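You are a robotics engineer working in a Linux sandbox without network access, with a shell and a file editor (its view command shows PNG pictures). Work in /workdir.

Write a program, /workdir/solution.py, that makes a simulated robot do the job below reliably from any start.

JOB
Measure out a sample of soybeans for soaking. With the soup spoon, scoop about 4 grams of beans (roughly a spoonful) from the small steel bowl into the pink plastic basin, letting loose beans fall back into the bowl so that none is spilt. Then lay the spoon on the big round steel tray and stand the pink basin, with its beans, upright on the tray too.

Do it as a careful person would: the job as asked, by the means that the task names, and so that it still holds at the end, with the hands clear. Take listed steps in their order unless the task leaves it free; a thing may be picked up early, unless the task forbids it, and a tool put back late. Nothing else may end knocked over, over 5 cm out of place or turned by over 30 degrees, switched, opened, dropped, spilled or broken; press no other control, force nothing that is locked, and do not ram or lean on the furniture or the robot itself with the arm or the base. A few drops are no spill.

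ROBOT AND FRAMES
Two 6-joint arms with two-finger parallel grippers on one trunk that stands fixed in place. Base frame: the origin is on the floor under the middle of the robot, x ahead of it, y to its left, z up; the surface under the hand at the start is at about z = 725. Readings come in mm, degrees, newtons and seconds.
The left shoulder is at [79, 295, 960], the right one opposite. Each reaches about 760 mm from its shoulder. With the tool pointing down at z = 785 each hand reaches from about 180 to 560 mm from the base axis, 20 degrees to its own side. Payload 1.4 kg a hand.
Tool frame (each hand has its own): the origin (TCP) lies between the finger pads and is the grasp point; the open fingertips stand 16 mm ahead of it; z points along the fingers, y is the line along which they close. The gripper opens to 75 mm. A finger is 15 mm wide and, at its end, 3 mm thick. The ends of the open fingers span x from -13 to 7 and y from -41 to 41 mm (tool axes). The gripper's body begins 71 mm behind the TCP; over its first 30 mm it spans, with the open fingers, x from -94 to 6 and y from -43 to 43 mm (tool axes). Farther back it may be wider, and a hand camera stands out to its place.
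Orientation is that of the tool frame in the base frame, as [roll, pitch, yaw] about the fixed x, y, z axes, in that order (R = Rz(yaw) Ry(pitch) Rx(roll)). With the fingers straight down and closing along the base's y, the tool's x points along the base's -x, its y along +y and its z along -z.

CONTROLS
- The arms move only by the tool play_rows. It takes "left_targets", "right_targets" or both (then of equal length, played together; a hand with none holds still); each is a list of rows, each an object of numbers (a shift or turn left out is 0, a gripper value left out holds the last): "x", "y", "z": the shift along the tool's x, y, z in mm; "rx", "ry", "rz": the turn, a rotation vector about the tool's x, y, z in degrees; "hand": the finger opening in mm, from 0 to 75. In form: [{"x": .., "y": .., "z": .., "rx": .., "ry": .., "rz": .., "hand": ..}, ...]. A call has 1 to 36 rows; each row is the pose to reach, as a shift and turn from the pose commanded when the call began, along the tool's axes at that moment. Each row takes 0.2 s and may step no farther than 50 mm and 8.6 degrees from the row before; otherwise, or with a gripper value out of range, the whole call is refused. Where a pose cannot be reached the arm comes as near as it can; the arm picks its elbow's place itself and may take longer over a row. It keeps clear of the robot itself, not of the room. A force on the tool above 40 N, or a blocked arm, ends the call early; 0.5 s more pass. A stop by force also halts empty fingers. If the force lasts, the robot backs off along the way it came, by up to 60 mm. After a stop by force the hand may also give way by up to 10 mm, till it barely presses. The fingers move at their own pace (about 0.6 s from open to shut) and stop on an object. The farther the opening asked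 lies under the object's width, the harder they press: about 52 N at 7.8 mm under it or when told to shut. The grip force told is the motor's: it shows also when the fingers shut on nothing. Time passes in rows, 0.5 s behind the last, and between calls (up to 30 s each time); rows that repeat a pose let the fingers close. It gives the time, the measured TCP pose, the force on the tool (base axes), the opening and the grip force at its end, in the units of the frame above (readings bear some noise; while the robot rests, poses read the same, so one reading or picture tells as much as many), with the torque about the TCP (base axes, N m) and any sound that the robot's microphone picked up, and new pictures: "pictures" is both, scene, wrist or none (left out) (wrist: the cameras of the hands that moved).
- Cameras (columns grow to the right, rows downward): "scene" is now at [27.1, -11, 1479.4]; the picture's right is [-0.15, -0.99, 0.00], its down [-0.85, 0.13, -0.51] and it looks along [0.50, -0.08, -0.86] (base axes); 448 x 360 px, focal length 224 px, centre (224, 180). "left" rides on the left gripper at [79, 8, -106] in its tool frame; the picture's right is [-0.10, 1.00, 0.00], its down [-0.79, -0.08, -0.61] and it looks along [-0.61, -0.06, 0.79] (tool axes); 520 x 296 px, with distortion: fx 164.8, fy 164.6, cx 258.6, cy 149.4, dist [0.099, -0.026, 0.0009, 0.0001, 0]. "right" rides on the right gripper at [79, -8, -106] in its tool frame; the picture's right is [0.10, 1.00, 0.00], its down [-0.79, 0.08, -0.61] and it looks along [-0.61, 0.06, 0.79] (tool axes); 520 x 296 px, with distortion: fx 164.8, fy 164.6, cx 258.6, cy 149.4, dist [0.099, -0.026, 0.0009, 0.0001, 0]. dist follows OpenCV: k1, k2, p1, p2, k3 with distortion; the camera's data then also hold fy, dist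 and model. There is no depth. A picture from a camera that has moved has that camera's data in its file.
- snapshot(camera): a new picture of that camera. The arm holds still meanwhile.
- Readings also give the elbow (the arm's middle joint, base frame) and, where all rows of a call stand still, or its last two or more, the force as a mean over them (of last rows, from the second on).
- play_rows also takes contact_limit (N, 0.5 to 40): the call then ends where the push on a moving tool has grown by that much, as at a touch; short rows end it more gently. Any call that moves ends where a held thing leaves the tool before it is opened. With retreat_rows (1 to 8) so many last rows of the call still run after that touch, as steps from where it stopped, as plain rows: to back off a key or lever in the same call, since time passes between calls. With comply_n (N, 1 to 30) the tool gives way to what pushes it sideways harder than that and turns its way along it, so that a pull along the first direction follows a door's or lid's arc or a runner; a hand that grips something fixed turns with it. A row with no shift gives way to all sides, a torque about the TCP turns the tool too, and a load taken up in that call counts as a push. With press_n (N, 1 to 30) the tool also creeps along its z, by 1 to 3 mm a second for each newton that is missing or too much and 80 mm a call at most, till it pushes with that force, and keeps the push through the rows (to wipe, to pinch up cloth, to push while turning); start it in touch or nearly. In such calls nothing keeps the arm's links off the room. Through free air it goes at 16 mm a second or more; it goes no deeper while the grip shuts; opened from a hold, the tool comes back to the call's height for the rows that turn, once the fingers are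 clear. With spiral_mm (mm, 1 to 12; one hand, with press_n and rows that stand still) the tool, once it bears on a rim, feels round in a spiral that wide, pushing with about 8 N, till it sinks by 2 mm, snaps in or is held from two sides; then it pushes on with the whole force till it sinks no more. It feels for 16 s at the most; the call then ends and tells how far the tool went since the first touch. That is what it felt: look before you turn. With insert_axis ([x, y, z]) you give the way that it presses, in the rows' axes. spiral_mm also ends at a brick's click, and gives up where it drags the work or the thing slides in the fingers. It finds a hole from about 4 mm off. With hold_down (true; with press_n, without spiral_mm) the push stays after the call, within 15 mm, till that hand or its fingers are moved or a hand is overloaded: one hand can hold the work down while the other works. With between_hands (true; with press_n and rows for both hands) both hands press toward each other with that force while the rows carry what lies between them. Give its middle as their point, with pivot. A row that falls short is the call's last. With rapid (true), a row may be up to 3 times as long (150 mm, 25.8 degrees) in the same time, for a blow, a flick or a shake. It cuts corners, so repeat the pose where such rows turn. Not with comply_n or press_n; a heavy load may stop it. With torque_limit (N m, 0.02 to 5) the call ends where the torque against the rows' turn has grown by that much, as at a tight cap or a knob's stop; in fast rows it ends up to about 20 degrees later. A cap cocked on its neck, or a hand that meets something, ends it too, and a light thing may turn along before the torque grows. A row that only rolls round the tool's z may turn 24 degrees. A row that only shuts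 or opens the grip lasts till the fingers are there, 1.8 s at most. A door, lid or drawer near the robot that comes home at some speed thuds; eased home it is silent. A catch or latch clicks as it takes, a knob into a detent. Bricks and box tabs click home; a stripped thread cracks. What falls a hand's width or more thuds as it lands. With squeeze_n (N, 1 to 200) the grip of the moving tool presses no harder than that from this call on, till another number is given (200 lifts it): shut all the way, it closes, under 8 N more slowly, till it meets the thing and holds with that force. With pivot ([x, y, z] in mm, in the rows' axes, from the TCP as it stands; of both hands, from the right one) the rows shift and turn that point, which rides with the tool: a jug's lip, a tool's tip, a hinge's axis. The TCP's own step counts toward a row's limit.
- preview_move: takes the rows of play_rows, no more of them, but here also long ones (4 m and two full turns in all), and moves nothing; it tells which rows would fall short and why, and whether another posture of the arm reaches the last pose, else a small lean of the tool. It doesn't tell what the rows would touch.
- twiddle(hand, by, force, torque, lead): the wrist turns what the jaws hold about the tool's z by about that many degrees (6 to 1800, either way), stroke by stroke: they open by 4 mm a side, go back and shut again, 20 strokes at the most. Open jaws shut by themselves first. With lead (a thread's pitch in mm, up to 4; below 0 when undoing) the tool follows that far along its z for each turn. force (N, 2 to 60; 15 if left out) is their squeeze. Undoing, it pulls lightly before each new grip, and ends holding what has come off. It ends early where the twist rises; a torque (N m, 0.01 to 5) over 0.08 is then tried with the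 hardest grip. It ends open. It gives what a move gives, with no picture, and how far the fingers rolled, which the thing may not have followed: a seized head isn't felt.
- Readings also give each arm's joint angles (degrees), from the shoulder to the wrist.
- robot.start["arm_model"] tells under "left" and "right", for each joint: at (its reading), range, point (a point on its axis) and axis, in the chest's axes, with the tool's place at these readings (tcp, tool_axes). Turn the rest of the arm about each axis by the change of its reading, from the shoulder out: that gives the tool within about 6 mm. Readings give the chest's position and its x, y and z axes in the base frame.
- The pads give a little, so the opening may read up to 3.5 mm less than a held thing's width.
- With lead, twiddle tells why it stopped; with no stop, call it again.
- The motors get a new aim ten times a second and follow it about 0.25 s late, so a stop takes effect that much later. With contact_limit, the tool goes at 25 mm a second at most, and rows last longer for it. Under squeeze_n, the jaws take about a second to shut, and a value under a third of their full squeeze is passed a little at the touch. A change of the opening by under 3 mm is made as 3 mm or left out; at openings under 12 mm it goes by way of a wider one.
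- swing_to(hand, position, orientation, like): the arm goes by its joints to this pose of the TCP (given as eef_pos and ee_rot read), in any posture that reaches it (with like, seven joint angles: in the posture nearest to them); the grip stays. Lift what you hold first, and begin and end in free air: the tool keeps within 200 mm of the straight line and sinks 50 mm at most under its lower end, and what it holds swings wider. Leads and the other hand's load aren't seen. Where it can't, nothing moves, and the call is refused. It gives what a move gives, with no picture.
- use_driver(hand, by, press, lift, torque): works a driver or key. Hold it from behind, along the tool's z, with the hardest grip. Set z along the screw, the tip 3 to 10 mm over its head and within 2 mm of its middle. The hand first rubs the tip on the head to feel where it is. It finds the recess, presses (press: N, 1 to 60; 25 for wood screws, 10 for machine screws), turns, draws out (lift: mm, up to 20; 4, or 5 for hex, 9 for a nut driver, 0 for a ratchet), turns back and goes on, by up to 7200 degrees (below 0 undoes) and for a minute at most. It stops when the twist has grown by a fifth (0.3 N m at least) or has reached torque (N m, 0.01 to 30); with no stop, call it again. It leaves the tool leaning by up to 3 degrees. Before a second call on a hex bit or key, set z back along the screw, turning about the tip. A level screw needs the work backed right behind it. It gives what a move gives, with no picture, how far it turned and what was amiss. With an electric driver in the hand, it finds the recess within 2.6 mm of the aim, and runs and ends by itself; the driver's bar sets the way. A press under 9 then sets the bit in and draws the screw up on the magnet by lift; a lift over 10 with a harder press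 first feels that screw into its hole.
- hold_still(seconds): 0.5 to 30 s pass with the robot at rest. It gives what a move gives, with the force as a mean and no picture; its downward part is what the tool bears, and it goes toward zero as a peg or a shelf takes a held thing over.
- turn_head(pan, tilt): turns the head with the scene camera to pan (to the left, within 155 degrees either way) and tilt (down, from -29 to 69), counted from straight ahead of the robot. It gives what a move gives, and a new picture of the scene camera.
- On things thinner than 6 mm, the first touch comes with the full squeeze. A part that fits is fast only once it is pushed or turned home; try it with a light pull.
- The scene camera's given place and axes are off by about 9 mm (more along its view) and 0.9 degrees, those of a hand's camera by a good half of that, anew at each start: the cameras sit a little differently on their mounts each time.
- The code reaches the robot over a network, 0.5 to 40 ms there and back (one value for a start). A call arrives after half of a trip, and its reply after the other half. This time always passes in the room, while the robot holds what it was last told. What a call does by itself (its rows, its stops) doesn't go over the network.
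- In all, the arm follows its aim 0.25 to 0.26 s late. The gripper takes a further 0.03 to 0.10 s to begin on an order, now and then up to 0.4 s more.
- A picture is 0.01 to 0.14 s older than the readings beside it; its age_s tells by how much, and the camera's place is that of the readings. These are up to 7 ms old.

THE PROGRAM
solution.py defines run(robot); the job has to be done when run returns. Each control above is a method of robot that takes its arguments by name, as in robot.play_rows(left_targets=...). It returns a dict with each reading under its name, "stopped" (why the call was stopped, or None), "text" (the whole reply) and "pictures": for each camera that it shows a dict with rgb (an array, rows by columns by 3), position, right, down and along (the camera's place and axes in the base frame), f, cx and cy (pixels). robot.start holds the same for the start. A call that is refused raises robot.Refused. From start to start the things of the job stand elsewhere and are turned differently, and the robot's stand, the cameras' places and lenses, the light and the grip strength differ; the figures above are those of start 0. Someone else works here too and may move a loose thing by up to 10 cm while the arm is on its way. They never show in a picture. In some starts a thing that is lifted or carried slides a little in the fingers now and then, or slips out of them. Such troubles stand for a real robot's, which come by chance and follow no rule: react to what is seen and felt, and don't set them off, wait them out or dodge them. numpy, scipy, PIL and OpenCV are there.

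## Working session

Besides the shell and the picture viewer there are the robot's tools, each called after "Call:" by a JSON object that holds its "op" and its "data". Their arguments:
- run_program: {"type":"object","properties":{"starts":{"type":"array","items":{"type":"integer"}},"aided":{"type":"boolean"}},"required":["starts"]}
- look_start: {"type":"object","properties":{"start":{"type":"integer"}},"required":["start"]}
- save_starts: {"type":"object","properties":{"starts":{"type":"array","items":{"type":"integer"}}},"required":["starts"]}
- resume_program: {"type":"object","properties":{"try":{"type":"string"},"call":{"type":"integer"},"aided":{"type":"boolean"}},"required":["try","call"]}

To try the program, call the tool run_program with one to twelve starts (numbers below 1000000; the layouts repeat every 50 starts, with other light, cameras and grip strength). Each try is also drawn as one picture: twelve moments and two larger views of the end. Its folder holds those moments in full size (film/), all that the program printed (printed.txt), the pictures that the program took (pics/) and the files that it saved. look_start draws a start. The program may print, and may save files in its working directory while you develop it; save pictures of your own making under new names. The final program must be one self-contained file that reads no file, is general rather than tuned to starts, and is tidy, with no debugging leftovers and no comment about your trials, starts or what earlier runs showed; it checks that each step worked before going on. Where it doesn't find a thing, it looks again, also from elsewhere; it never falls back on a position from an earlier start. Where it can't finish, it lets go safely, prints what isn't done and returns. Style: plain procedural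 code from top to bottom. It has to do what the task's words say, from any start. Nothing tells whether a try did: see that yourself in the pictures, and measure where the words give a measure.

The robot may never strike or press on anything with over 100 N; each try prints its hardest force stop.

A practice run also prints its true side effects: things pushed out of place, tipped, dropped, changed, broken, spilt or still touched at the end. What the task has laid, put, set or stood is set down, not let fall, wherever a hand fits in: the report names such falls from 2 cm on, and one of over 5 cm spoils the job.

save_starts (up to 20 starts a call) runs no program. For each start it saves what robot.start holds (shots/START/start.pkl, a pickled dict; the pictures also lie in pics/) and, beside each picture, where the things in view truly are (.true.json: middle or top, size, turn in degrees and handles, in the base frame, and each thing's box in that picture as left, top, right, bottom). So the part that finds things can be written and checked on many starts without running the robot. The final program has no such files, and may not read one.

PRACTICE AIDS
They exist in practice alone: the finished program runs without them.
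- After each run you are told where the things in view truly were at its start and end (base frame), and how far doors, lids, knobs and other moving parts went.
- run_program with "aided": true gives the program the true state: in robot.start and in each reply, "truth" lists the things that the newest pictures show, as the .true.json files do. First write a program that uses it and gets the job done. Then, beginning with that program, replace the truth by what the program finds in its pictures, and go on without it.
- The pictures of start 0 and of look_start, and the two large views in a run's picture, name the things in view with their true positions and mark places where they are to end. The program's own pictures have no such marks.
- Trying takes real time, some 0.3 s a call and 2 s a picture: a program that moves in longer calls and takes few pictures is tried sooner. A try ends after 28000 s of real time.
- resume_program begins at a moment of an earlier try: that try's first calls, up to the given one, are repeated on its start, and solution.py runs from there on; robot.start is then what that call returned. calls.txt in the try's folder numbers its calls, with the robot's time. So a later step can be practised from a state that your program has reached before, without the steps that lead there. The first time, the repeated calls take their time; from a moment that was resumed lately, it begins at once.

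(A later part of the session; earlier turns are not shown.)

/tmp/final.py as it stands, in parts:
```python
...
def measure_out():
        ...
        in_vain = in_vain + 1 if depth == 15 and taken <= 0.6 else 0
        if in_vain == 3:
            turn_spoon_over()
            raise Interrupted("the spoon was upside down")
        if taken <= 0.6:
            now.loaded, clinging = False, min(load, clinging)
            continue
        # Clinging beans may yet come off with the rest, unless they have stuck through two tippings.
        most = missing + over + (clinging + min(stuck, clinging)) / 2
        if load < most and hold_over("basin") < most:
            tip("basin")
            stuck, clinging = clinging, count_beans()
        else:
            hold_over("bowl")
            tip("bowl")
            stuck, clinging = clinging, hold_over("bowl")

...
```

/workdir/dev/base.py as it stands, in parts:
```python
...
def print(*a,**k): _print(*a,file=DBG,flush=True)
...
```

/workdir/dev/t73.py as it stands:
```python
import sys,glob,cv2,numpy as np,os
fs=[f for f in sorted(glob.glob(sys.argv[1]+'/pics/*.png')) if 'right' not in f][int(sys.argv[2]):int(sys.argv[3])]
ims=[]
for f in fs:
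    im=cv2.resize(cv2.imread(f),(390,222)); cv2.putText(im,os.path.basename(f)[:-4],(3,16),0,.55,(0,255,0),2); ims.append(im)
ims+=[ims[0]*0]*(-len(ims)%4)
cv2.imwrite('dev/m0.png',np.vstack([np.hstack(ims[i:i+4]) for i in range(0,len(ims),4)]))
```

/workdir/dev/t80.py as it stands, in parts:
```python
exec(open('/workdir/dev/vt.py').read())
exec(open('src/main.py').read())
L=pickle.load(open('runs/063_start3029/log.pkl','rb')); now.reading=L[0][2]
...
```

View /workdir/dev/m1.png

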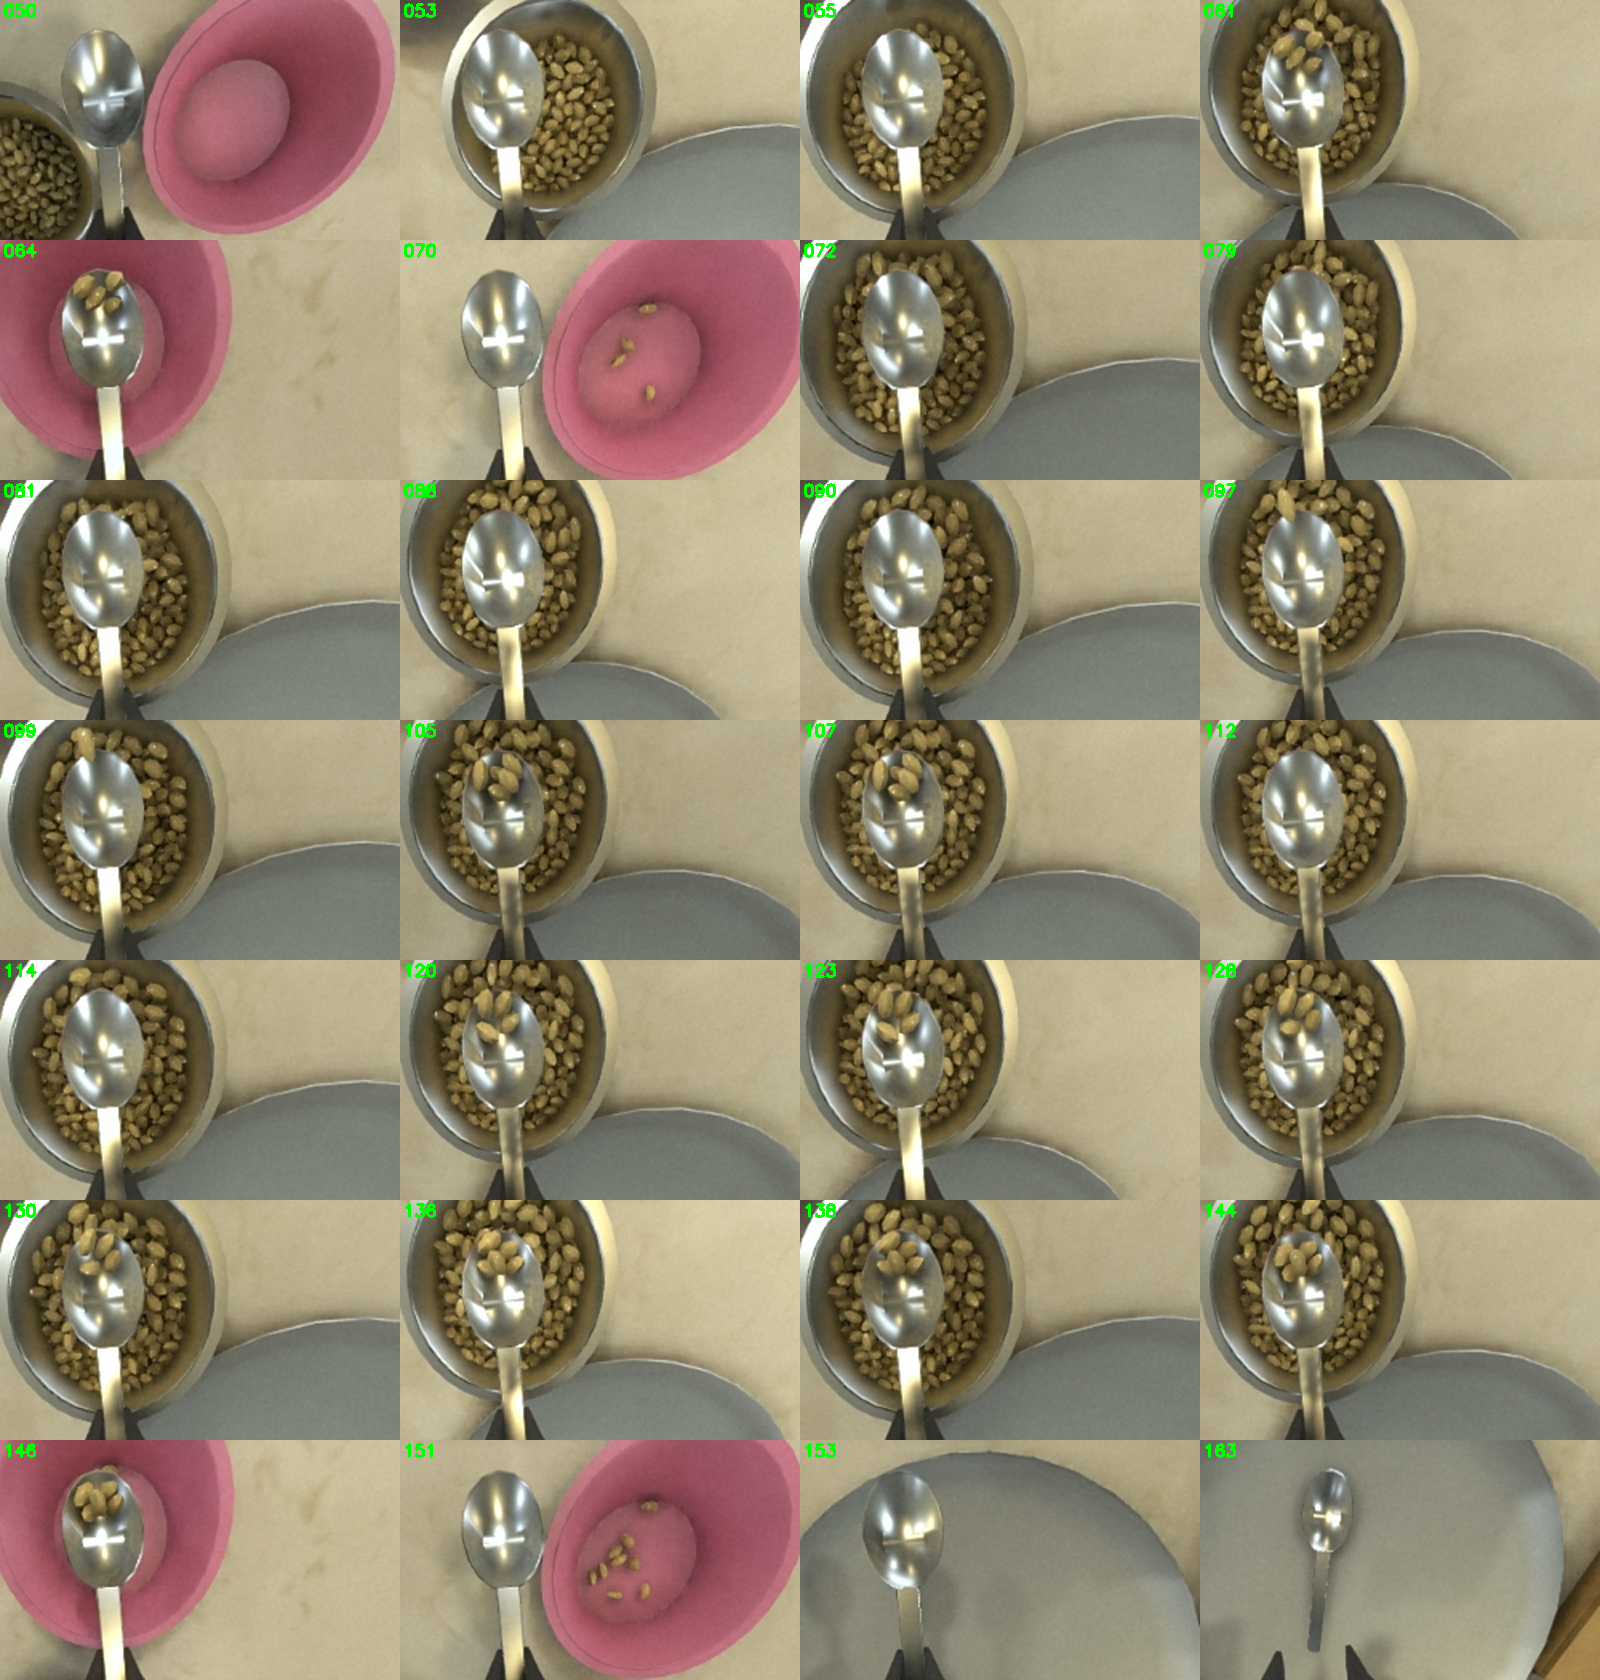

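```bash
cd /workdir && cat dev/pol2.py && cat dev/sum.sh && sh dev/sum.sh runs/05[5-9]_* runs/06[0-6]_* 2>/dev/null | grep -v "^==" | grep -E "\+[1-9]|dump b[1-9]" | sed 's/<[^>]*>//g' | cut -c1-330
```

```text
import numpy as np
rng=np.random.default_rng(0)
W=7.4
def trial(up0,gain,aim,top,allow,relax,N=14):
    u0=rng.uniform(14,29); up=up0; c=0; stuck=0; seen_stuck=0; pours=0; cb=rng.normal()*.03
    for n in range(N):
        cs=c*(1+cb)+rng.normal()*.25
        if cs>W-0.9-relax*(n>=6): break
        mu=.55*(u0-up)-.15*c; new=int(max(0,round(mu+rng.normal()*(1+.25*max(mu,0)))))
        load=stuck+new; seen=max(0,load*rng.uniform(.95,1.25)+rng.normal()*.4*(load>0))
        need=W-cs
        up+=np.clip(gain*(seen-seen_stuck-min(need,aim)),-3,4); up=max(up,-2)
        stuck=rng.binomial(stuck,.7)+rng.binomial(new,min(.4,.03*new))
        if seen-seen_stuck>0.6 and seen-allow*seen_stuck<need+top+(n>=9)*.7: c+=load-stuck; pours+=1
        seen_stuck=stuck*rng.uniform(.95,1.25)
    else: n+=1
    return c,n,pours
for up0 in (10,13):
 for gain in (.6,1):
  for aim in (4,6):
   for top,allow in ((1.5,.7),(2,.7),(2,1)):
        R=np.array([trial(up0,gain,aim,top,allow,1) for _ in range(2000)]); h=np.bincount(np.clip(R[:,0],4,11),minlength=12)[4:]/20
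        print(up0,gain,aim,top,allow,' '.join(f'{i+4}:{x:4.1f}' for i,x in enumerate(h)),f'scoops {R[:,1].mean():.1f} p90 {np.percentile(R[:,1],90):.0f} pours {R[:,2].mean():.1f}')
for d in "$@"; do echo "== $d $(tail -1 $d/printed.txt | cut -c1-70)"; awk '/^STROKE/{s=1; dep=$4} /^LOAD bowl/{printf "b%s ", $3} /^LOAD basin/{printf "B%s ", $3} /^TIP bowl/{printf "dump "} /^COUNT/{printf "[%.1f+%s] ", $2, $3} /^FINAL/{printf "FINAL %.1f ", $2} /^RECOVER/{printf "<%s> ", substr($0,9,60)} /^RECOUNT/{printf "re=%.1f ", $2} /^SPOT/{printf "relay "} /^GRIP/{printf "g "} /^PINCH/{printf "p "} /play_rows scoop/{if(s){printf "|%.0f| ",dep;s=0}} END{print ""}' $d/dbg.txt | cut -c1-2500; done
g g [0.0+0.0] |0| b9.8 dump b1.0 |-4| b3.8 B3.3 [2.0+0.8] |-3| b2.7 B2.1 [3.0+0.8] |-2| b4.3 B4.3 [6.0+1.0] |-2| b2.7 B2.5 [7.0+0.9] FINAL 7.0 p p re=7.0 
g   g [0.0+0.0] |0| b4.4 B3.8 [4.0+0.0] |-1| b1.9 B1.6 [6.0+0.0] |1| b4.3 dump b1.1 |-2| b0.8 |-1| b0.9 |1| b0.8 |2| b0.9 |4| b0.9 |5| b3.4 dump b1.1 |4| b5.1 dump b0.9 |1| b1.9 B1.3 [6.0+0.8] |2| b1.0 |3| b1.2 |4| b5.7 dump b1.1 |0| b1.0 |2| b4.4 dump b3.5 |-0| b4.0 FINAL 6.0 p p re=6.0 
g relay g  g  relay g [0.0+0.0] |0| b2.7 B2.2 [2.0+0.0] |1| b0.0 |4| b2.6 B2.3 [3.0+1.0] |5| b2.7 B2.5 [4.0+1.1] |6| b4.4 B4.5 [7.0+0.8] FINAL 7.0 p p re=7.0 
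g [0.0+0.0] |0| b3.0 B2.3 [2.0+0.0] |0| b1.5 B1.1 [3.0+0.0] |2| b1.6 B1.3 [4.0+0.0] |4| b0.1 |7| b3.1 B2.5 [6.0+0.0] |8| b7.0 dump b1.4 |4| b3.0 B2.5 [7.0+0.9] FINAL 7.0 p p  re=7.0 
g relay g [0.0+0.0] |0| b4.2 B3.6 [3.0+0.0] |-1| b0.2 |2| b1.3 B1.0 [4.0+0.0] |5| b3.1 B2.6 [6.0+0.0] |5| b0.2 |6| b2.6 dump b0.1 |5| b0.1 |6| b1.2 B1.0 [6.0+1.2] |7| b5.2 dump b1.3 |4| b4.8 dump b1.3 |2| b1.2 |3| b2.6 B2.4 [7.0+1.0] FINAL 7.0 p p re=7.0 
g g [0.0+0.0] [0.0+0.0] |0| b1.9 B1.9 [2.0+0.0] |2| b3.4 B3.4 [6.0+0.0] |2| b3.6 dump b1.0 |-0| b1.1 |1| b3.0 B3.1 [8.0+0.9] FINAL 8.0 p p re=8.0 
g g relay g [0.0+0.2] |0| b5.9 B6.0 [2.0+3.9] |-2| b4.4 |1| b4.9 B5.4 [7.0+0.0] FINAL 7.0 p p re=7.0 
g relay g [0.0+0.1] |0| b10.9 dump b0.1 |-4| b7.1 B7.1 [6.0+1.0] |-7| b3.5 dump b1.2 |-9| b1.1 |-7| b1.1 |-6| b1.2 |-4| b2.4 B2.5 [7.0+1.1] FINAL 7.0 p p re=8.0 
g relay g [0.0+0.0] |0| b8.1 B6.6 [0.0+1.4] [5.0+1.5] |-4| b1.4 |-2| b1.4 |1| b1.3 |3| b3.6 B3.7 [7.0+1.2] FINAL 7.0 p p re=7.0 
g g relay g [0.0+0.0] |0| b5.6 B4.7 [4.0+0.0] |-2| b1.0 B0.8 [4.0+0.9] |0| b3.3 B3.1 [6.0+0.9] |1| b4.6 dump b1.0 |-1| b3.5 dump b1.2 |-2| b2.4 B2.1 [6.0+1.1] |-2| b7.1 dump b1.2 |-6| b1.1 |-5| b1.1 |-3| b2.5 B2.2 [8.0+1.0] FINAL 8.0 p p re=8.0 
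g relay g [0.0+0.1] |0| b1.5 B1.1 [1.0+0.0] |2| b0.2 |5| b0.2 |8| b5.4 B4.8 [4.0+1.0] |6| b2.6 B2.7 [5.0+1.0] |8| b4.3 B4.8 [10.0+0.8] FINAL 10.0 p p re=9.0 
g g relay g [0.0+0.0] |0| b8.6 dump b1.4 |-4| b2.5 B2.2 [1.0+1.2] |-2| b5.7 B5.4 [5.0+1.1] |-3| b6.3 dump b1.3 |-5| b2.7 B2.2 [6.0+1.2] |-4| b7.0 dump b1.4 |-8| b3.0 B2.4 [7.0+1.2] FINAL 7.0 p p re=7.0 
g [0.0+0.0] |0| b8.1 B8.2 [7.0+1.1] FINAL 7.0 p p re=8.0 
g relay g [0.0+0.0] [0.0+0.0] |0| b2.5 B2.6 [2.0+0.0] |1| b0.0 |4| b1.3 B1.1 [3.0+0.0] |6| b6.2 b6.3 dump b1.0 |3| b2.5 B2.0 [4.0+0.9] |5| b6.4 b6.4 dump b1.0 |3| b4.3 B3.6 [7.0+1.0] FINAL 7.0 p p  re=7.0 
g relay g [0.0+0.0] |0| b5.2 B4.6 [0.0+3.9] |-2| b5.1 B4.1 [5.0+0.0] |1| b1.4 B1.0 [6.0+0.0] |2| b1.1 B0.7 [7.0+0.0] FINAL 7.0 p p re=7.0 
g relay g  g [0.0+0.0] |0| b13.6 b14.3 dump b1.6 |-4| b6.8 B6.2 [5.0+1.2] |-6| b3.5 B3.2 [6.0+1.2] |-6| b3.0 B2.5 [7.0+1.3] FINAL 7.0 p p re=8.0 
```

```bash
cd /workdir && cat > dev/t89.py <<'E'
# where the spoon is re-laid relative to the tray's x, and how far it travels when it leaves the fingers
import pickle,sys,re,numpy as np
np.set_printoptions(precision=0,suppress=True)
spots=[]
for run in sys.argv[1:]:
    try: L=pickle.load(open(run+'/log.pkl','rb')); D=open(run+'/dbg.txt').read()
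    except Exception: continue
    T={}; seq=[]
    for i,(tag,_,r) in enumerate(L):
        T.update({t['name']:t for t in r.get('truth',[])})
        if 'left the tool' in str(r.get('stopped')) and 'soup spoon' in T:
            before=np.array(T['soup spoon']['centre']); tcp=np.array(r['left_eef_pos'])
            for _,_,r2 in L[i+1:]:
                s=[t for t in r2.get('truth',[]) if t['name']=='soup spoon']
                if s and 'pictures' in r2 and r2['pictures']:
                    print(run[5:],tag,'before',before,'tcp',tcp,'after',np.array(s[0]['centre']),'moved',(np.array(s[0]['centre'])-before)[:2],'tray x',T['round tray']['centre'][0]); break
    for l in D.split('\n'):
        if l.startswith('SPOT') and 'round tray' in T:
            n=[float(x) for x in re.findall(r'-?\d+\.?\d*',l)]
            spots.append((n[0]-T['round tray']['centre'][0],n[1],n[3] if len(n)>3 else 0))
spots=np.array(spots); print(len(spots), np.percentile(spots[:,0],[0,10,25,50,75,90,100]))
E
grep -h "^SPOT" runs/066_*/dbg.txt | head -4; python3 -W ignore dev/t89.py runs/04[0-9]_* runs/05[0-9]_* runs/06[0-6]_* 2>&1 | cut -c1-190 | tail -45
```

```text
SPOT [365.  75. 725.] -105.0
SPOT [340. 325. 725.] -135.0
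SPOT [365. 275. 725.] 59.99999999999999
SPOT [315. 175. 725.] 75.0
041_start521 grasp before [310. 274. 731.] tcp [303. 284. 823.] after [310. 274. 731.] moved [0. 0.] tray x 410.0
042_start533 grasp before [367. 162. 731.] tcp [368. 178. 813.] after [367. 162. 731.] moved [0. 0.] tray x 460.0
042_start547 grasp before [384. 182. 731.] tcp [395. 176. 811.] after [384. 182. 731.] moved [0. 0.] tray x 410.0
043_start581 grasp before [290. 153. 731.] tcp [292. 126. 803.] after [290. 153. 731.] moved [0. 0.] tray x 410.0
043_start585 grasp before [326. 145. 731.] tcp [326. 152. 824.] after [326. 145. 731.] moved [0. 0.] tray x 460.0
043_start585 grasp before [340. 152. 731.] tcp [342. 159. 819.] after [340. 152. 731.] moved [0. 0.] tray x 460.0
044_start612 grasp before [296. 279. 731.] tcp [299. 266. 826.] after [296. 279. 731.] moved [0. 0.] tray x 410.0
044_start612 grasp before [298. 258. 731.] tcp [296. 251. 826.] after [298. 258. 731.] moved [0. 0.] tray x 410.0
044_start629 grasp before [388. 175. 731.] tcp [380. 169. 794.] after [388. 175. 731.] moved [0. 0.] tray x 460.0
044_start646 grasp before [401. 200. 731.] tcp [408. 201. 815.] after [401. 200. 731.] moved [0. 0.] tray x 460.0
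047_start654 lay before [370. 341. 731.] tcp [348. 333. 826.] after [370. 341. 731.] moved [0. 0.] tray x 360.0
047_start683 grasp before [346. 143. 732.] tcp [347. 132. 827.] after [346. 143. 731.] moved [0. 0.] tray x 460.0
048_start722 grasp before [537. 326. 731.] tcp [533. 348. 805.] after [537. 326. 731.] moved [0. 0.] tray x 460.0
048_start722 grasp before [570. 322. 731.] tcp [554. 324. 821.] after [570. 322. 731.] moved [0. 0.] tray x 460.0
048_start740 grasp before [419. 319. 731.] tcp [418. 317. 825.] after [419. 319. 731.] moved [0. 0.] tray x 410.0
048_start740 grasp before [416. 256. 731.] tcp [405. 260. 812.] after [416. 256. 731.] moved [0. 0.] tray x 410.0
048_start740 lay before [401. 382. 731.] tcp [439. 313. 854.] after [401. 382. 731.] moved [0. 0.] tray x 410.0
048_start743 lay before [478. 306. 731.] tcp [437. 307. 779.] after [478. 306. 731.] moved [0. 0.] tray x 410.0
048_start743 grasp before [462. 350. 731.] tcp [457. 353. 821.] after [462. 350. 731.] moved [0. 0.] tray x 410.0
048_start743 grasp before [439. 300. 731.] tcp [432. 323. 810.] after [439. 300. 731.] moved [0. 0.] tray x 410.0
060_start903 grasp before [298. 100. 731.] tcp [299. 104. 819.] after [298. 100. 731.] moved [0. 0.] tray x 410.0
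060_start913 grasp before [283. 214. 731.] tcp [281. 195. 822.] after [283. 214. 731.] moved [0. 0.] tray x 410.0
064_start529 grasp before [362. 201. 733.] tcp [364. 183. 826.] after [362. 202. 731.] moved [0. 1.] tray x 460.0
066_start4241 grasp before [263. 394. 731.] tcp [263. 392. 825.] after [263. 394. 731.] moved [0. 0.] tray x 360.0
066_start529 grasp before [359. 167. 731.] tcp [362. 180. 801.] after [359. 167. 731.] moved [0. 0.] tray x 460.0
146 [-144. -120.  -95.  -70.    5.   30.  133.]
```

```bash
cd /workdir && python3 - <<'E'
s=open('src/main.py').read()
old="most = missing + over + (clinging + min(stuck, clinging)) / 2"
assert s.count(old)==1
open('src/main.py','w').write(s.replace(old,"most = missing + over + min(clinging, max(stuck, 0.5))"))
E
rm -rf src_v13 && cp -r src src_v13 && python3 dev/final.py /tmp/final.py && cp /tmp/final.py solution.py && cp solution.py dev/solution_v13_clean.py && python3 -m py_compile solution.py && diff dev/solution_v12_clean.py solution.py; md5sum solution.py
```

```text
1176c1176
<         most = missing + over + (clinging + min(stuck, clinging)) / 2
---
>         most = missing + over + min(clinging, max(stuck, 0.5))
cb8ba7721bb2f0cec3c9d0f3ec69047f  solution.py
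```

Call:
{"op": "run_program", "data": {"starts": [6034,6000,6003,6008,6011,6014,6019,6023,6027,6036,6041,6048]}}

```text
start 6034: the program ran to its end; ended at 230 s after 127 calls; force stops 0; side effects: none; picture: runs/068_start6034/film.png
truly, at the start (base frame, mm): soup spoon middle [272.0, 165.0, 731.0], turned -175.0 degrees; steel bowl middle [420.0, 100.0, 755.0], turned 90.0 degrees; plastic basin middle [484.0, 262.0, 751.0], turned -3.0 degrees; round tray middle [360.0, -128.0, 735.0], turned 90.0 degrees
truly, at the end (base frame, mm): soup spoon middle [395.0, -101.0, 735.0], turned 101.0 degrees; steel bowl middle [420.0, 100.0, 755.0], turned 90.0 degrees; plastic basin middle [332.0, -207.0, 755.0], turned -57.0 degrees; round tray middle [360.0, -128.0, 735.0], turned 90.0 degrees; tea cup middle [402.0, -569.0, 781.0], turned 90.0 degrees; tea cup middle [408.0, -645.0, 781.0], turned 90.0 degrees; tea cup middle [473.0, -648.0, 781.0], turned 90.0 degrees; tea tray middle [515.0, -500.0, 742.0], turned 87.0 degrees; teapot lid middle [568.0, -616.0, 888.0], turned -120.0 degrees; teapot middle [570.0, -613.0, 818.0], turned -120.0 degrees
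Done: the basin holds about 3.8 g and stands on the tray with the spoon.

start 6000: the program ran to its end; ended at 421 s after 211 calls; force stops 0; side effects: none; picture: runs/068_start6000/film.png
truly, at the start (base frame, mm): soup spoon middle [236.0, 261.0, 731.0], turned 82.0 degrees; steel bowl middle [420.0, 50.0, 755.0], turned 90.0 degrees; plastic basin middle [557.0, 205.0, 751.0], turned 6.0 degrees; round tray middle [360.0, -178.0, 735.0], turned 90.0 degrees
truly, at the end (base frame, mm): soup spoon middle [392.0, -141.0, 735.0], turned 98.0 degrees; steel bowl middle [420.0, 50.0, 755.0], turned 90.0 degrees; plastic basin middle [333.0, -229.0, 755.0], turned -38.0 degrees; round tray middle [360.0, -178.0, 735.0], turned 90.0 degrees; tea cup middle [402.0, -619.0, 781.0], turned 90.0 degrees; tea cup middle [408.0, -695.0, 781.0], turned 90.0 degrees; tea tray middle [515.0, -550.0, 742.0], turned 87.0 degrees; tea cup middle [473.0, -698.0, 781.0], turned 90.0 degrees; teapot lid middle [568.0, -666.0, 888.0], turned -120.0 degrees; teapot middle [570.0, -663.0, 818.0], turned -120.0 degrees
Done: the basin holds about 3.8 g and stands on the tray with the spoon.

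start 6003: the program ran to its end; ended at 227 s after 119 calls; force stops 0; side effects: none; picture: runs/068_start6003/film.png
truly, at the start (base frame, mm): soup spoon middle [304.0, 124.0, 731.0], turned -172.0 degrees; steel bowl middle [500.0, 57.0, 755.0], turned -179.0 degrees; plastic basin middle [578.0, 238.0, 751.0], turned 6.0 degrees; round tray middle [410.0, -228.0, 735.0], turned 90.0 degrees
truly, at the end (base frame, mm): soup spoon middle [439.0, -204.0, 735.0], turned 97.0 degrees; steel bowl middle [500.0, 57.0, 755.0], turned -179.0 degrees; plastic basin middle [372.0, -279.0, 755.0], turned -40.0 degrees; round tray middle [410.0, -228.0, 735.0], turned 90.0 degrees; tea cup middle [452.0, -669.0, 781.0], turned 90.0 degrees; tea cup middle [458.0, -745.0, 781.0], turned 90.0 degrees; tea tray middle [565.0, -600.0, 742.0], turned 87.0 degrees
Done: the basin holds about 3.8 g and stands on the tray with the spoon.

start 6008: the program ran to its end; ended at 279 s after 145 calls; force stops 0; side effects: none; picture: runs/068_start6008/film.png
truly, at the start (base frame, mm): soup spoon middle [234.0, 197.0, 731.0], turned 7.0 degrees; steel bowl middle [508.0, 70.0, 755.0], turned -82.0 degrees; plastic basin middle [562.0, 275.0, 751.0], turned 27.0 degrees; round tray middle [360.0, -178.0, 735.0], turned 90.0 degrees
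truly, at the end (base frame, mm): soup spoon middle [398.0, -159.0, 735.0], turned 94.0 degrees; steel bowl middle [508.0, 70.0, 755.0], turned -82.0 degrees; plastic basin middle [321.0, -244.0, 755.0], turned -27.0 degrees; round tray middle [360.0, -178.0, 735.0], turned 90.0 degrees; tea cup middle [401.0, -619.0, 781.0], turned 90.0 degrees; tea cup middle [408.0, -695.0, 781.0], turned 90.0 degrees; tea tray middle [515.0, -550.0, 742.0], turned 87.0 degrees; tea cup middle [472.0, -698.0, 781.0], turned 90.0 degrees; teapot lid middle [568.0, -666.0, 888.0], turned -120.0 degrees; teapot middle [569.0, -663.0, 818.0], turned -120.0 degrees
Done: the basin holds about 3.8 g and stands on the tray with the spoon.

start 6011: the program ran to its end; ended at 336 s after 162 calls; force stops 0; side effects: none; picture: runs/068_start6011/film.png
truly, at the start (base frame, mm): soup spoon middle [364.0, 95.0, 731.0], turned -65.0 degrees; steel bowl middle [520.0, 79.0, 755.0], turned -85.0 degrees; plastic basin middle [604.0, 297.0, 751.0], turned 12.0 degrees; round tray middle [460.0, -178.0, 735.0], turned 90.0 degrees
truly, at the end (base frame, mm): soup spoon middle [503.0, -148.0, 735.0], turned 103.0 degrees; steel bowl middle [520.0, 79.0, 755.0], turned -85.0 degrees; plastic basin middle [423.0, -237.0, 755.0], turned -30.0 degrees; round tray middle [460.0, -178.0, 735.0], turned 90.0 degrees; tea cup middle [502.0, -619.0, 781.0], turned 90.0 degrees; tea cup middle [508.0, -695.0, 781.0], turned 90.0 degrees
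Done: the basin holds about 4.3 g and stands on the tray with the spoon.

start 6014: the program ran to its end; ended at 203 s after 105 calls; force stops 0; side effects: none; picture: runs/068_start6014/film.png
truly, at the start (base frame, mm): soup spoon middle [340.0, 294.0, 731.0], turned -21.0 degrees; steel bowl middle [420.0, 0.0, 755.0], turned 90.0 degrees; plastic basin middle [515.0, 163.0, 751.0], turned 167.0 degrees; round tray middle [360.0, -228.0, 735.0], turned 90.0 degrees
truly, at the end (base frame, mm): soup spoon middle [306.0, -228.0, 735.0], turned -36.0 degrees; steel bowl middle [420.0, 0.0, 755.0], turned 90.0 degrees; plastic basin middle [427.0, -207.0, 755.0], turned 120.0 degrees; round tray middle [360.0, -228.0, 735.0], turned 90.0 degrees; tea cup middle [401.0, -669.0, 781.0], turned 90.0 degrees; tea tray middle [515.0, -600.0, 742.0], turned 87.0 degrees; tea cup middle [408.0, -745.0, 781.0], turned 90.0 degrees; tea cup middle [472.0, -748.0, 781.0], turned 90.0 degrees
Done: the basin holds about 3.8 g and stands on the tray with the spoon.

start 6019: the program ran to its end; ended at 165 s after 91 calls; force stops 0; side effects: none; picture: runs/068_start6019/film.png
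truly, at the start (base frame, mm): soup spoon middle [390.0, 191.0, 731.0], turned 151.0 degrees; steel bowl middle [569.0, 84.0, 755.0], turned -108.0 degrees; plastic basin middle [618.0, 283.0, 751.0], turned 125.0 degrees; round tray middle [460.0, -178.0, 735.0], turned 90.0 degrees
truly, at the end (base frame, mm): soup spoon middle [488.0, -116.0, 735.0], turned 106.0 degrees; steel bowl middle [569.0, 84.0, 755.0], turned -108.0 degrees; plastic basin middle [429.0, -232.0, 755.0], turned 75.0 degrees; round tray middle [460.0, -178.0, 735.0], turned 90.0 degrees; tea cup middle [502.0, -619.0, 781.0], turned 90.0 degrees; tea cup middle [508.0, -695.0, 781.0], turned 90.0 degrees
Done: the basin holds about 3.8 g and stands on the tray with the spoon.

start 6023: the program ran to its end; ended at 245 s after 124 calls; force stops 0; side effects: none; picture: runs/068_start6023/film.png
truly, at the start (base frame, mm): soup spoon middle [272.0, 337.0, 731.0], turned -131.0 degrees; steel bowl middle [420.0, 100.0, 755.0], turned 90.0 degrees; plastic basin middle [511.0, 294.0, 751.0], turned 161.0 degrees; round tray middle [360.0, -128.0, 735.0], turned 90.0 degrees
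truly, at the end (base frame, mm): soup spoon middle [399.0, -101.0, 735.0], turned 100.0 degrees; steel bowl middle [420.0, 100.0, 755.0], turned 90.0 degrees; plastic basin middle [359.0, -216.0, 755.0], turned 104.0 degrees; round tray middle [360.0, -128.0, 735.0], turned 90.0 degrees; tea cup middle [401.0, -569.0, 781.0], turned 90.0 degrees; tea cup middle [408.0, -645.0, 781.0], turned 90.0 degrees; tea cup middle [472.0, -648.0, 781.0], turned 90.0 degrees; tea tray middle [515.0, -500.0, 742.0], turned 87.0 degrees; teapot lid middle [568.0, -616.0, 888.0], turned -120.0 degrees; teapot middle [569.0, -613.0, 818.0], turned -120.0 degrees
Done: the basin holds about 3.8 g and stands on the tray with the spoon.

start 6027: the program ran to its end; ended at 253 s after 167 calls; force stops 0; side effects: none; picture: runs/068_start6027/film.png
truly, at the start (base frame, mm): soup spoon middle [296.0, 353.0, 731.0], turned -153.0 degrees; steel bowl middle [420.0, 100.0, 755.0], turned 90.0 degrees; plastic basin middle [548.0, 281.0, 751.0], turned 25.0 degrees; round tray middle [360.0, -128.0, 735.0], turned 90.0 degrees
truly, at the end (base frame, mm): soup spoon middle [268.0, 130.0, 731.0], turned -14.0 degrees; steel bowl middle [420.0, 100.0, 755.0], turned 90.0 degrees; plastic basin middle [548.0, 281.0, 751.0], turned 25.0 degrees; round tray middle [360.0, -128.0, 735.0], turned 90.0 degrees; tea cup middle [401.0, -569.0, 781.0], turned 90.0 degrees; tea cup middle [408.0, -645.0, 781.0], turned 90.0 degrees; tea cup middle [472.0, -648.0, 781.0], turned 90.0 degrees; tea tray middle [515.0, -500.0, 742.0], turned 87.0 degrees; teapot lid middle [568.0, -616.0, 888.0], turned -120.0 degrees; teapot middle [569.0, -613.0, 818.0], turned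 -120.0 degrees; garlic clove middle [385.0, -770.0, 732.0], turned 111.0 degrees
Not done: laying the spoon on the tray, standing the basin on the tray, checking the tray (the spoon is not seen in the fingers).

start 6036: the program ran to its end; ended at 267 s after 139 calls; force stops 0; side effects: none; picture: runs/068_start6036/film.png
truly, at the start (base frame, mm): soup spoon middle [292.0, 347.0, 731.0], turned -5.0 degrees; steel bowl middle [342.0, 140.0, 755.0], turned 168.0 degrees; plastic basin middle [573.0, 187.0, 751.0], turned 88.0 degrees; round tray middle [332.0, -142.0, 735.0], turned -179.0 degrees
truly, at the end (base frame, mm): soup spoon middle [367.0, -107.0, 735.0], turned 99.0 degrees; steel bowl middle [342.0, 140.0, 755.0], turned 168.0 degrees; plastic basin middle [345.0, -205.0, 755.0], turned 50.0 degrees; round tray middle [332.0, -141.0, 735.0], turned -179.0 degrees; tea cup middle [401.0, -619.0, 781.0], turned 90.0 degrees; tea cup middle [408.0, -695.0, 781.0], turned 90.0 degrees; tea tray middle [515.0, -550.0, 742.0], turned 87.0 degrees; tea cup middle [472.0, -698.0, 781.0], turned 90.0 degrees; teapot lid middle [568.0, -666.0, 888.0], turned -120.0 degrees; teapot middle [569.0, -663.0, 818.0], turned -120.0 degrees
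Done: the basin holds about 3.8 g and stands on the tray with the spoon.

start 6041: the program ran to its end; ended at 414 s after 215 calls; force stops 1, the hardest at 40 N; side effects: none; picture: runs/068_start6041/film.png
truly, at the start (base frame, mm): soup spoon middle [267.0, 366.0, 731.0], turned 44.0 degrees; steel bowl middle [420.0, 50.0, 755.0], turned 90.0 degrees; plastic basin middle [529.0, 267.0, 751.0], turned 10.0 degrees; round tray middle [360.0, -178.0, 735.0], turned 90.0 degrees
truly, at the end (base frame, mm): soup spoon middle [397.0, -138.0, 735.0], turned 99.0 degrees; steel bowl middle [420.0, 50.0, 755.0], turned 90.0 degrees; plastic basin middle [349.0, -238.0, 755.0], turned -36.0 degrees; round tray middle [360.0, -178.0, 735.0], turned 90.0 degrees; tea cup middle [401.0, -619.0, 781.0], turned 90.0 degrees; tea cup middle [408.0, -695.0, 781.0], turned 90.0 degrees; tea tray middle [515.0, -550.0, 742.0], turned 87.0 degrees; tea cup middle [472.0, -698.0, 781.0], turned 90.0 degrees; teapot lid middle [568.0, -666.0, 888.0], turned -120.0 degrees; teapot middle [569.0, -663.0, 818.0], turned -120.0 degrees
Done: the basin holds about 4.3 g and stands on the tray with the spoon.

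start 6048: the program ran to its end; ended at 186 s after 111 calls; force stops 0; side effects: none; picture: runs/068_start6048/film.png
truly, at the start (base frame, mm): soup spoon middle [299.0, 203.0, 731.0], turned -91.0 degrees; steel bowl middle [470.0, 0.0, 755.0], turned 90.0 degrees; plastic basin middle [501.0, 226.0, 751.0], turned 24.0 degrees; round tray middle [410.0, -228.0, 735.0], turned 90.0 degrees
truly, at the end (base frame, mm): soup spoon middle [452.0, -204.0, 735.0], turned 92.0 degrees; steel bowl middle [470.0, 0.0, 755.0], turned 90.0 degrees; plastic basin middle [354.0, -279.0, 755.0], turned -21.0 degrees; round tray middle [410.0, -227.0, 735.0], turned 90.0 degrees; tea cup middle [452.0, -669.0, 781.0], turned 90.0 degrees; tea cup middle [458.0, -745.0, 781.0], turned 90.0 degrees; tea tray middle [565.0, -600.0, 742.0], turned 87.0 degrees
Done: the basin holds about 3.8 g and stands on the tray with the spoon.
```

```bash
cd /workdir && for r in runs/068_*; do echo -n "${r#runs/068_start}:$(ls $r/pics/*_scene.png | wc -l)/$(ls $r/pics/*_left.png | wc -l) "; done; echo; python3 dev/t73.py runs/068_start6027 4 44; cp dev/m0.png dev/m1.png; tail -75 runs/068_start6027/calls.txt | awk '{printf "%s %s %s;", $1,$2,substr($4,1,4)}'
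```

```text
6000:10/54 6003:4/32 6008:4/37 6011:4/42 6014:4/28 6019:4/23 6023:4/34 6027:5/50 6034:4/32 6036:6/34 6041:7/53 6048:4/27 
93 178.1 snap;94 182.3 play;95 182.3 snap;96 183.8 play;97 183.8 snap;98 185.1 play;99 186.3 play;100 186.3 snap;101 187.6 play;102 188.7 play;103 188.7 snap;104 190.0 play;105 191.0 play;106 191.1 snap;107 192.4 play;108 193.4 play;109 193.5 snap;110 194.8 play;111 195.8 play;112 195.8 snap;113 197.1 play;114 198.1 play;115 198.2 snap;116 199.5 play;117 200.5 play;118 200.5 snap;119 201.8 play;120 202.8 play;121 202.9 snap;122 204.2 play;123 205.3 play;124 205.3 snap;125 206.6 play;126 207.7 play;127 207.7 snap;128 209.0 play;129 210.1 play;130 210.2 snap;131 211.5 play;132 212.5 play;133 212.5 snap;134 213.8 play;135 214.9 play;136 214.9 snap;137 216.2 play;138 217.2 play;139 217.3 snap;140 218.6 play;141 219.6 play;142 219.6 snap;143 221.1 play;144 222.1 play;145 222.1 snap;146 223.5 play;147 224.5 play;148 224.5 snap;149 226.0 play;150 227.1 play;151 227.1 snap;152 228.5 play;153 229.5 play;154 229.6 snap;155 230.9 play;156 231.9 play;157 231.9 snap;158 240.3 play;159 243.5 play;160 245.3 play;161 246.7 play;162 247.6 play;163 248.5 play;164 249.3 play;165 250.6 play;166 251.9 play;167 253.1 play;
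```

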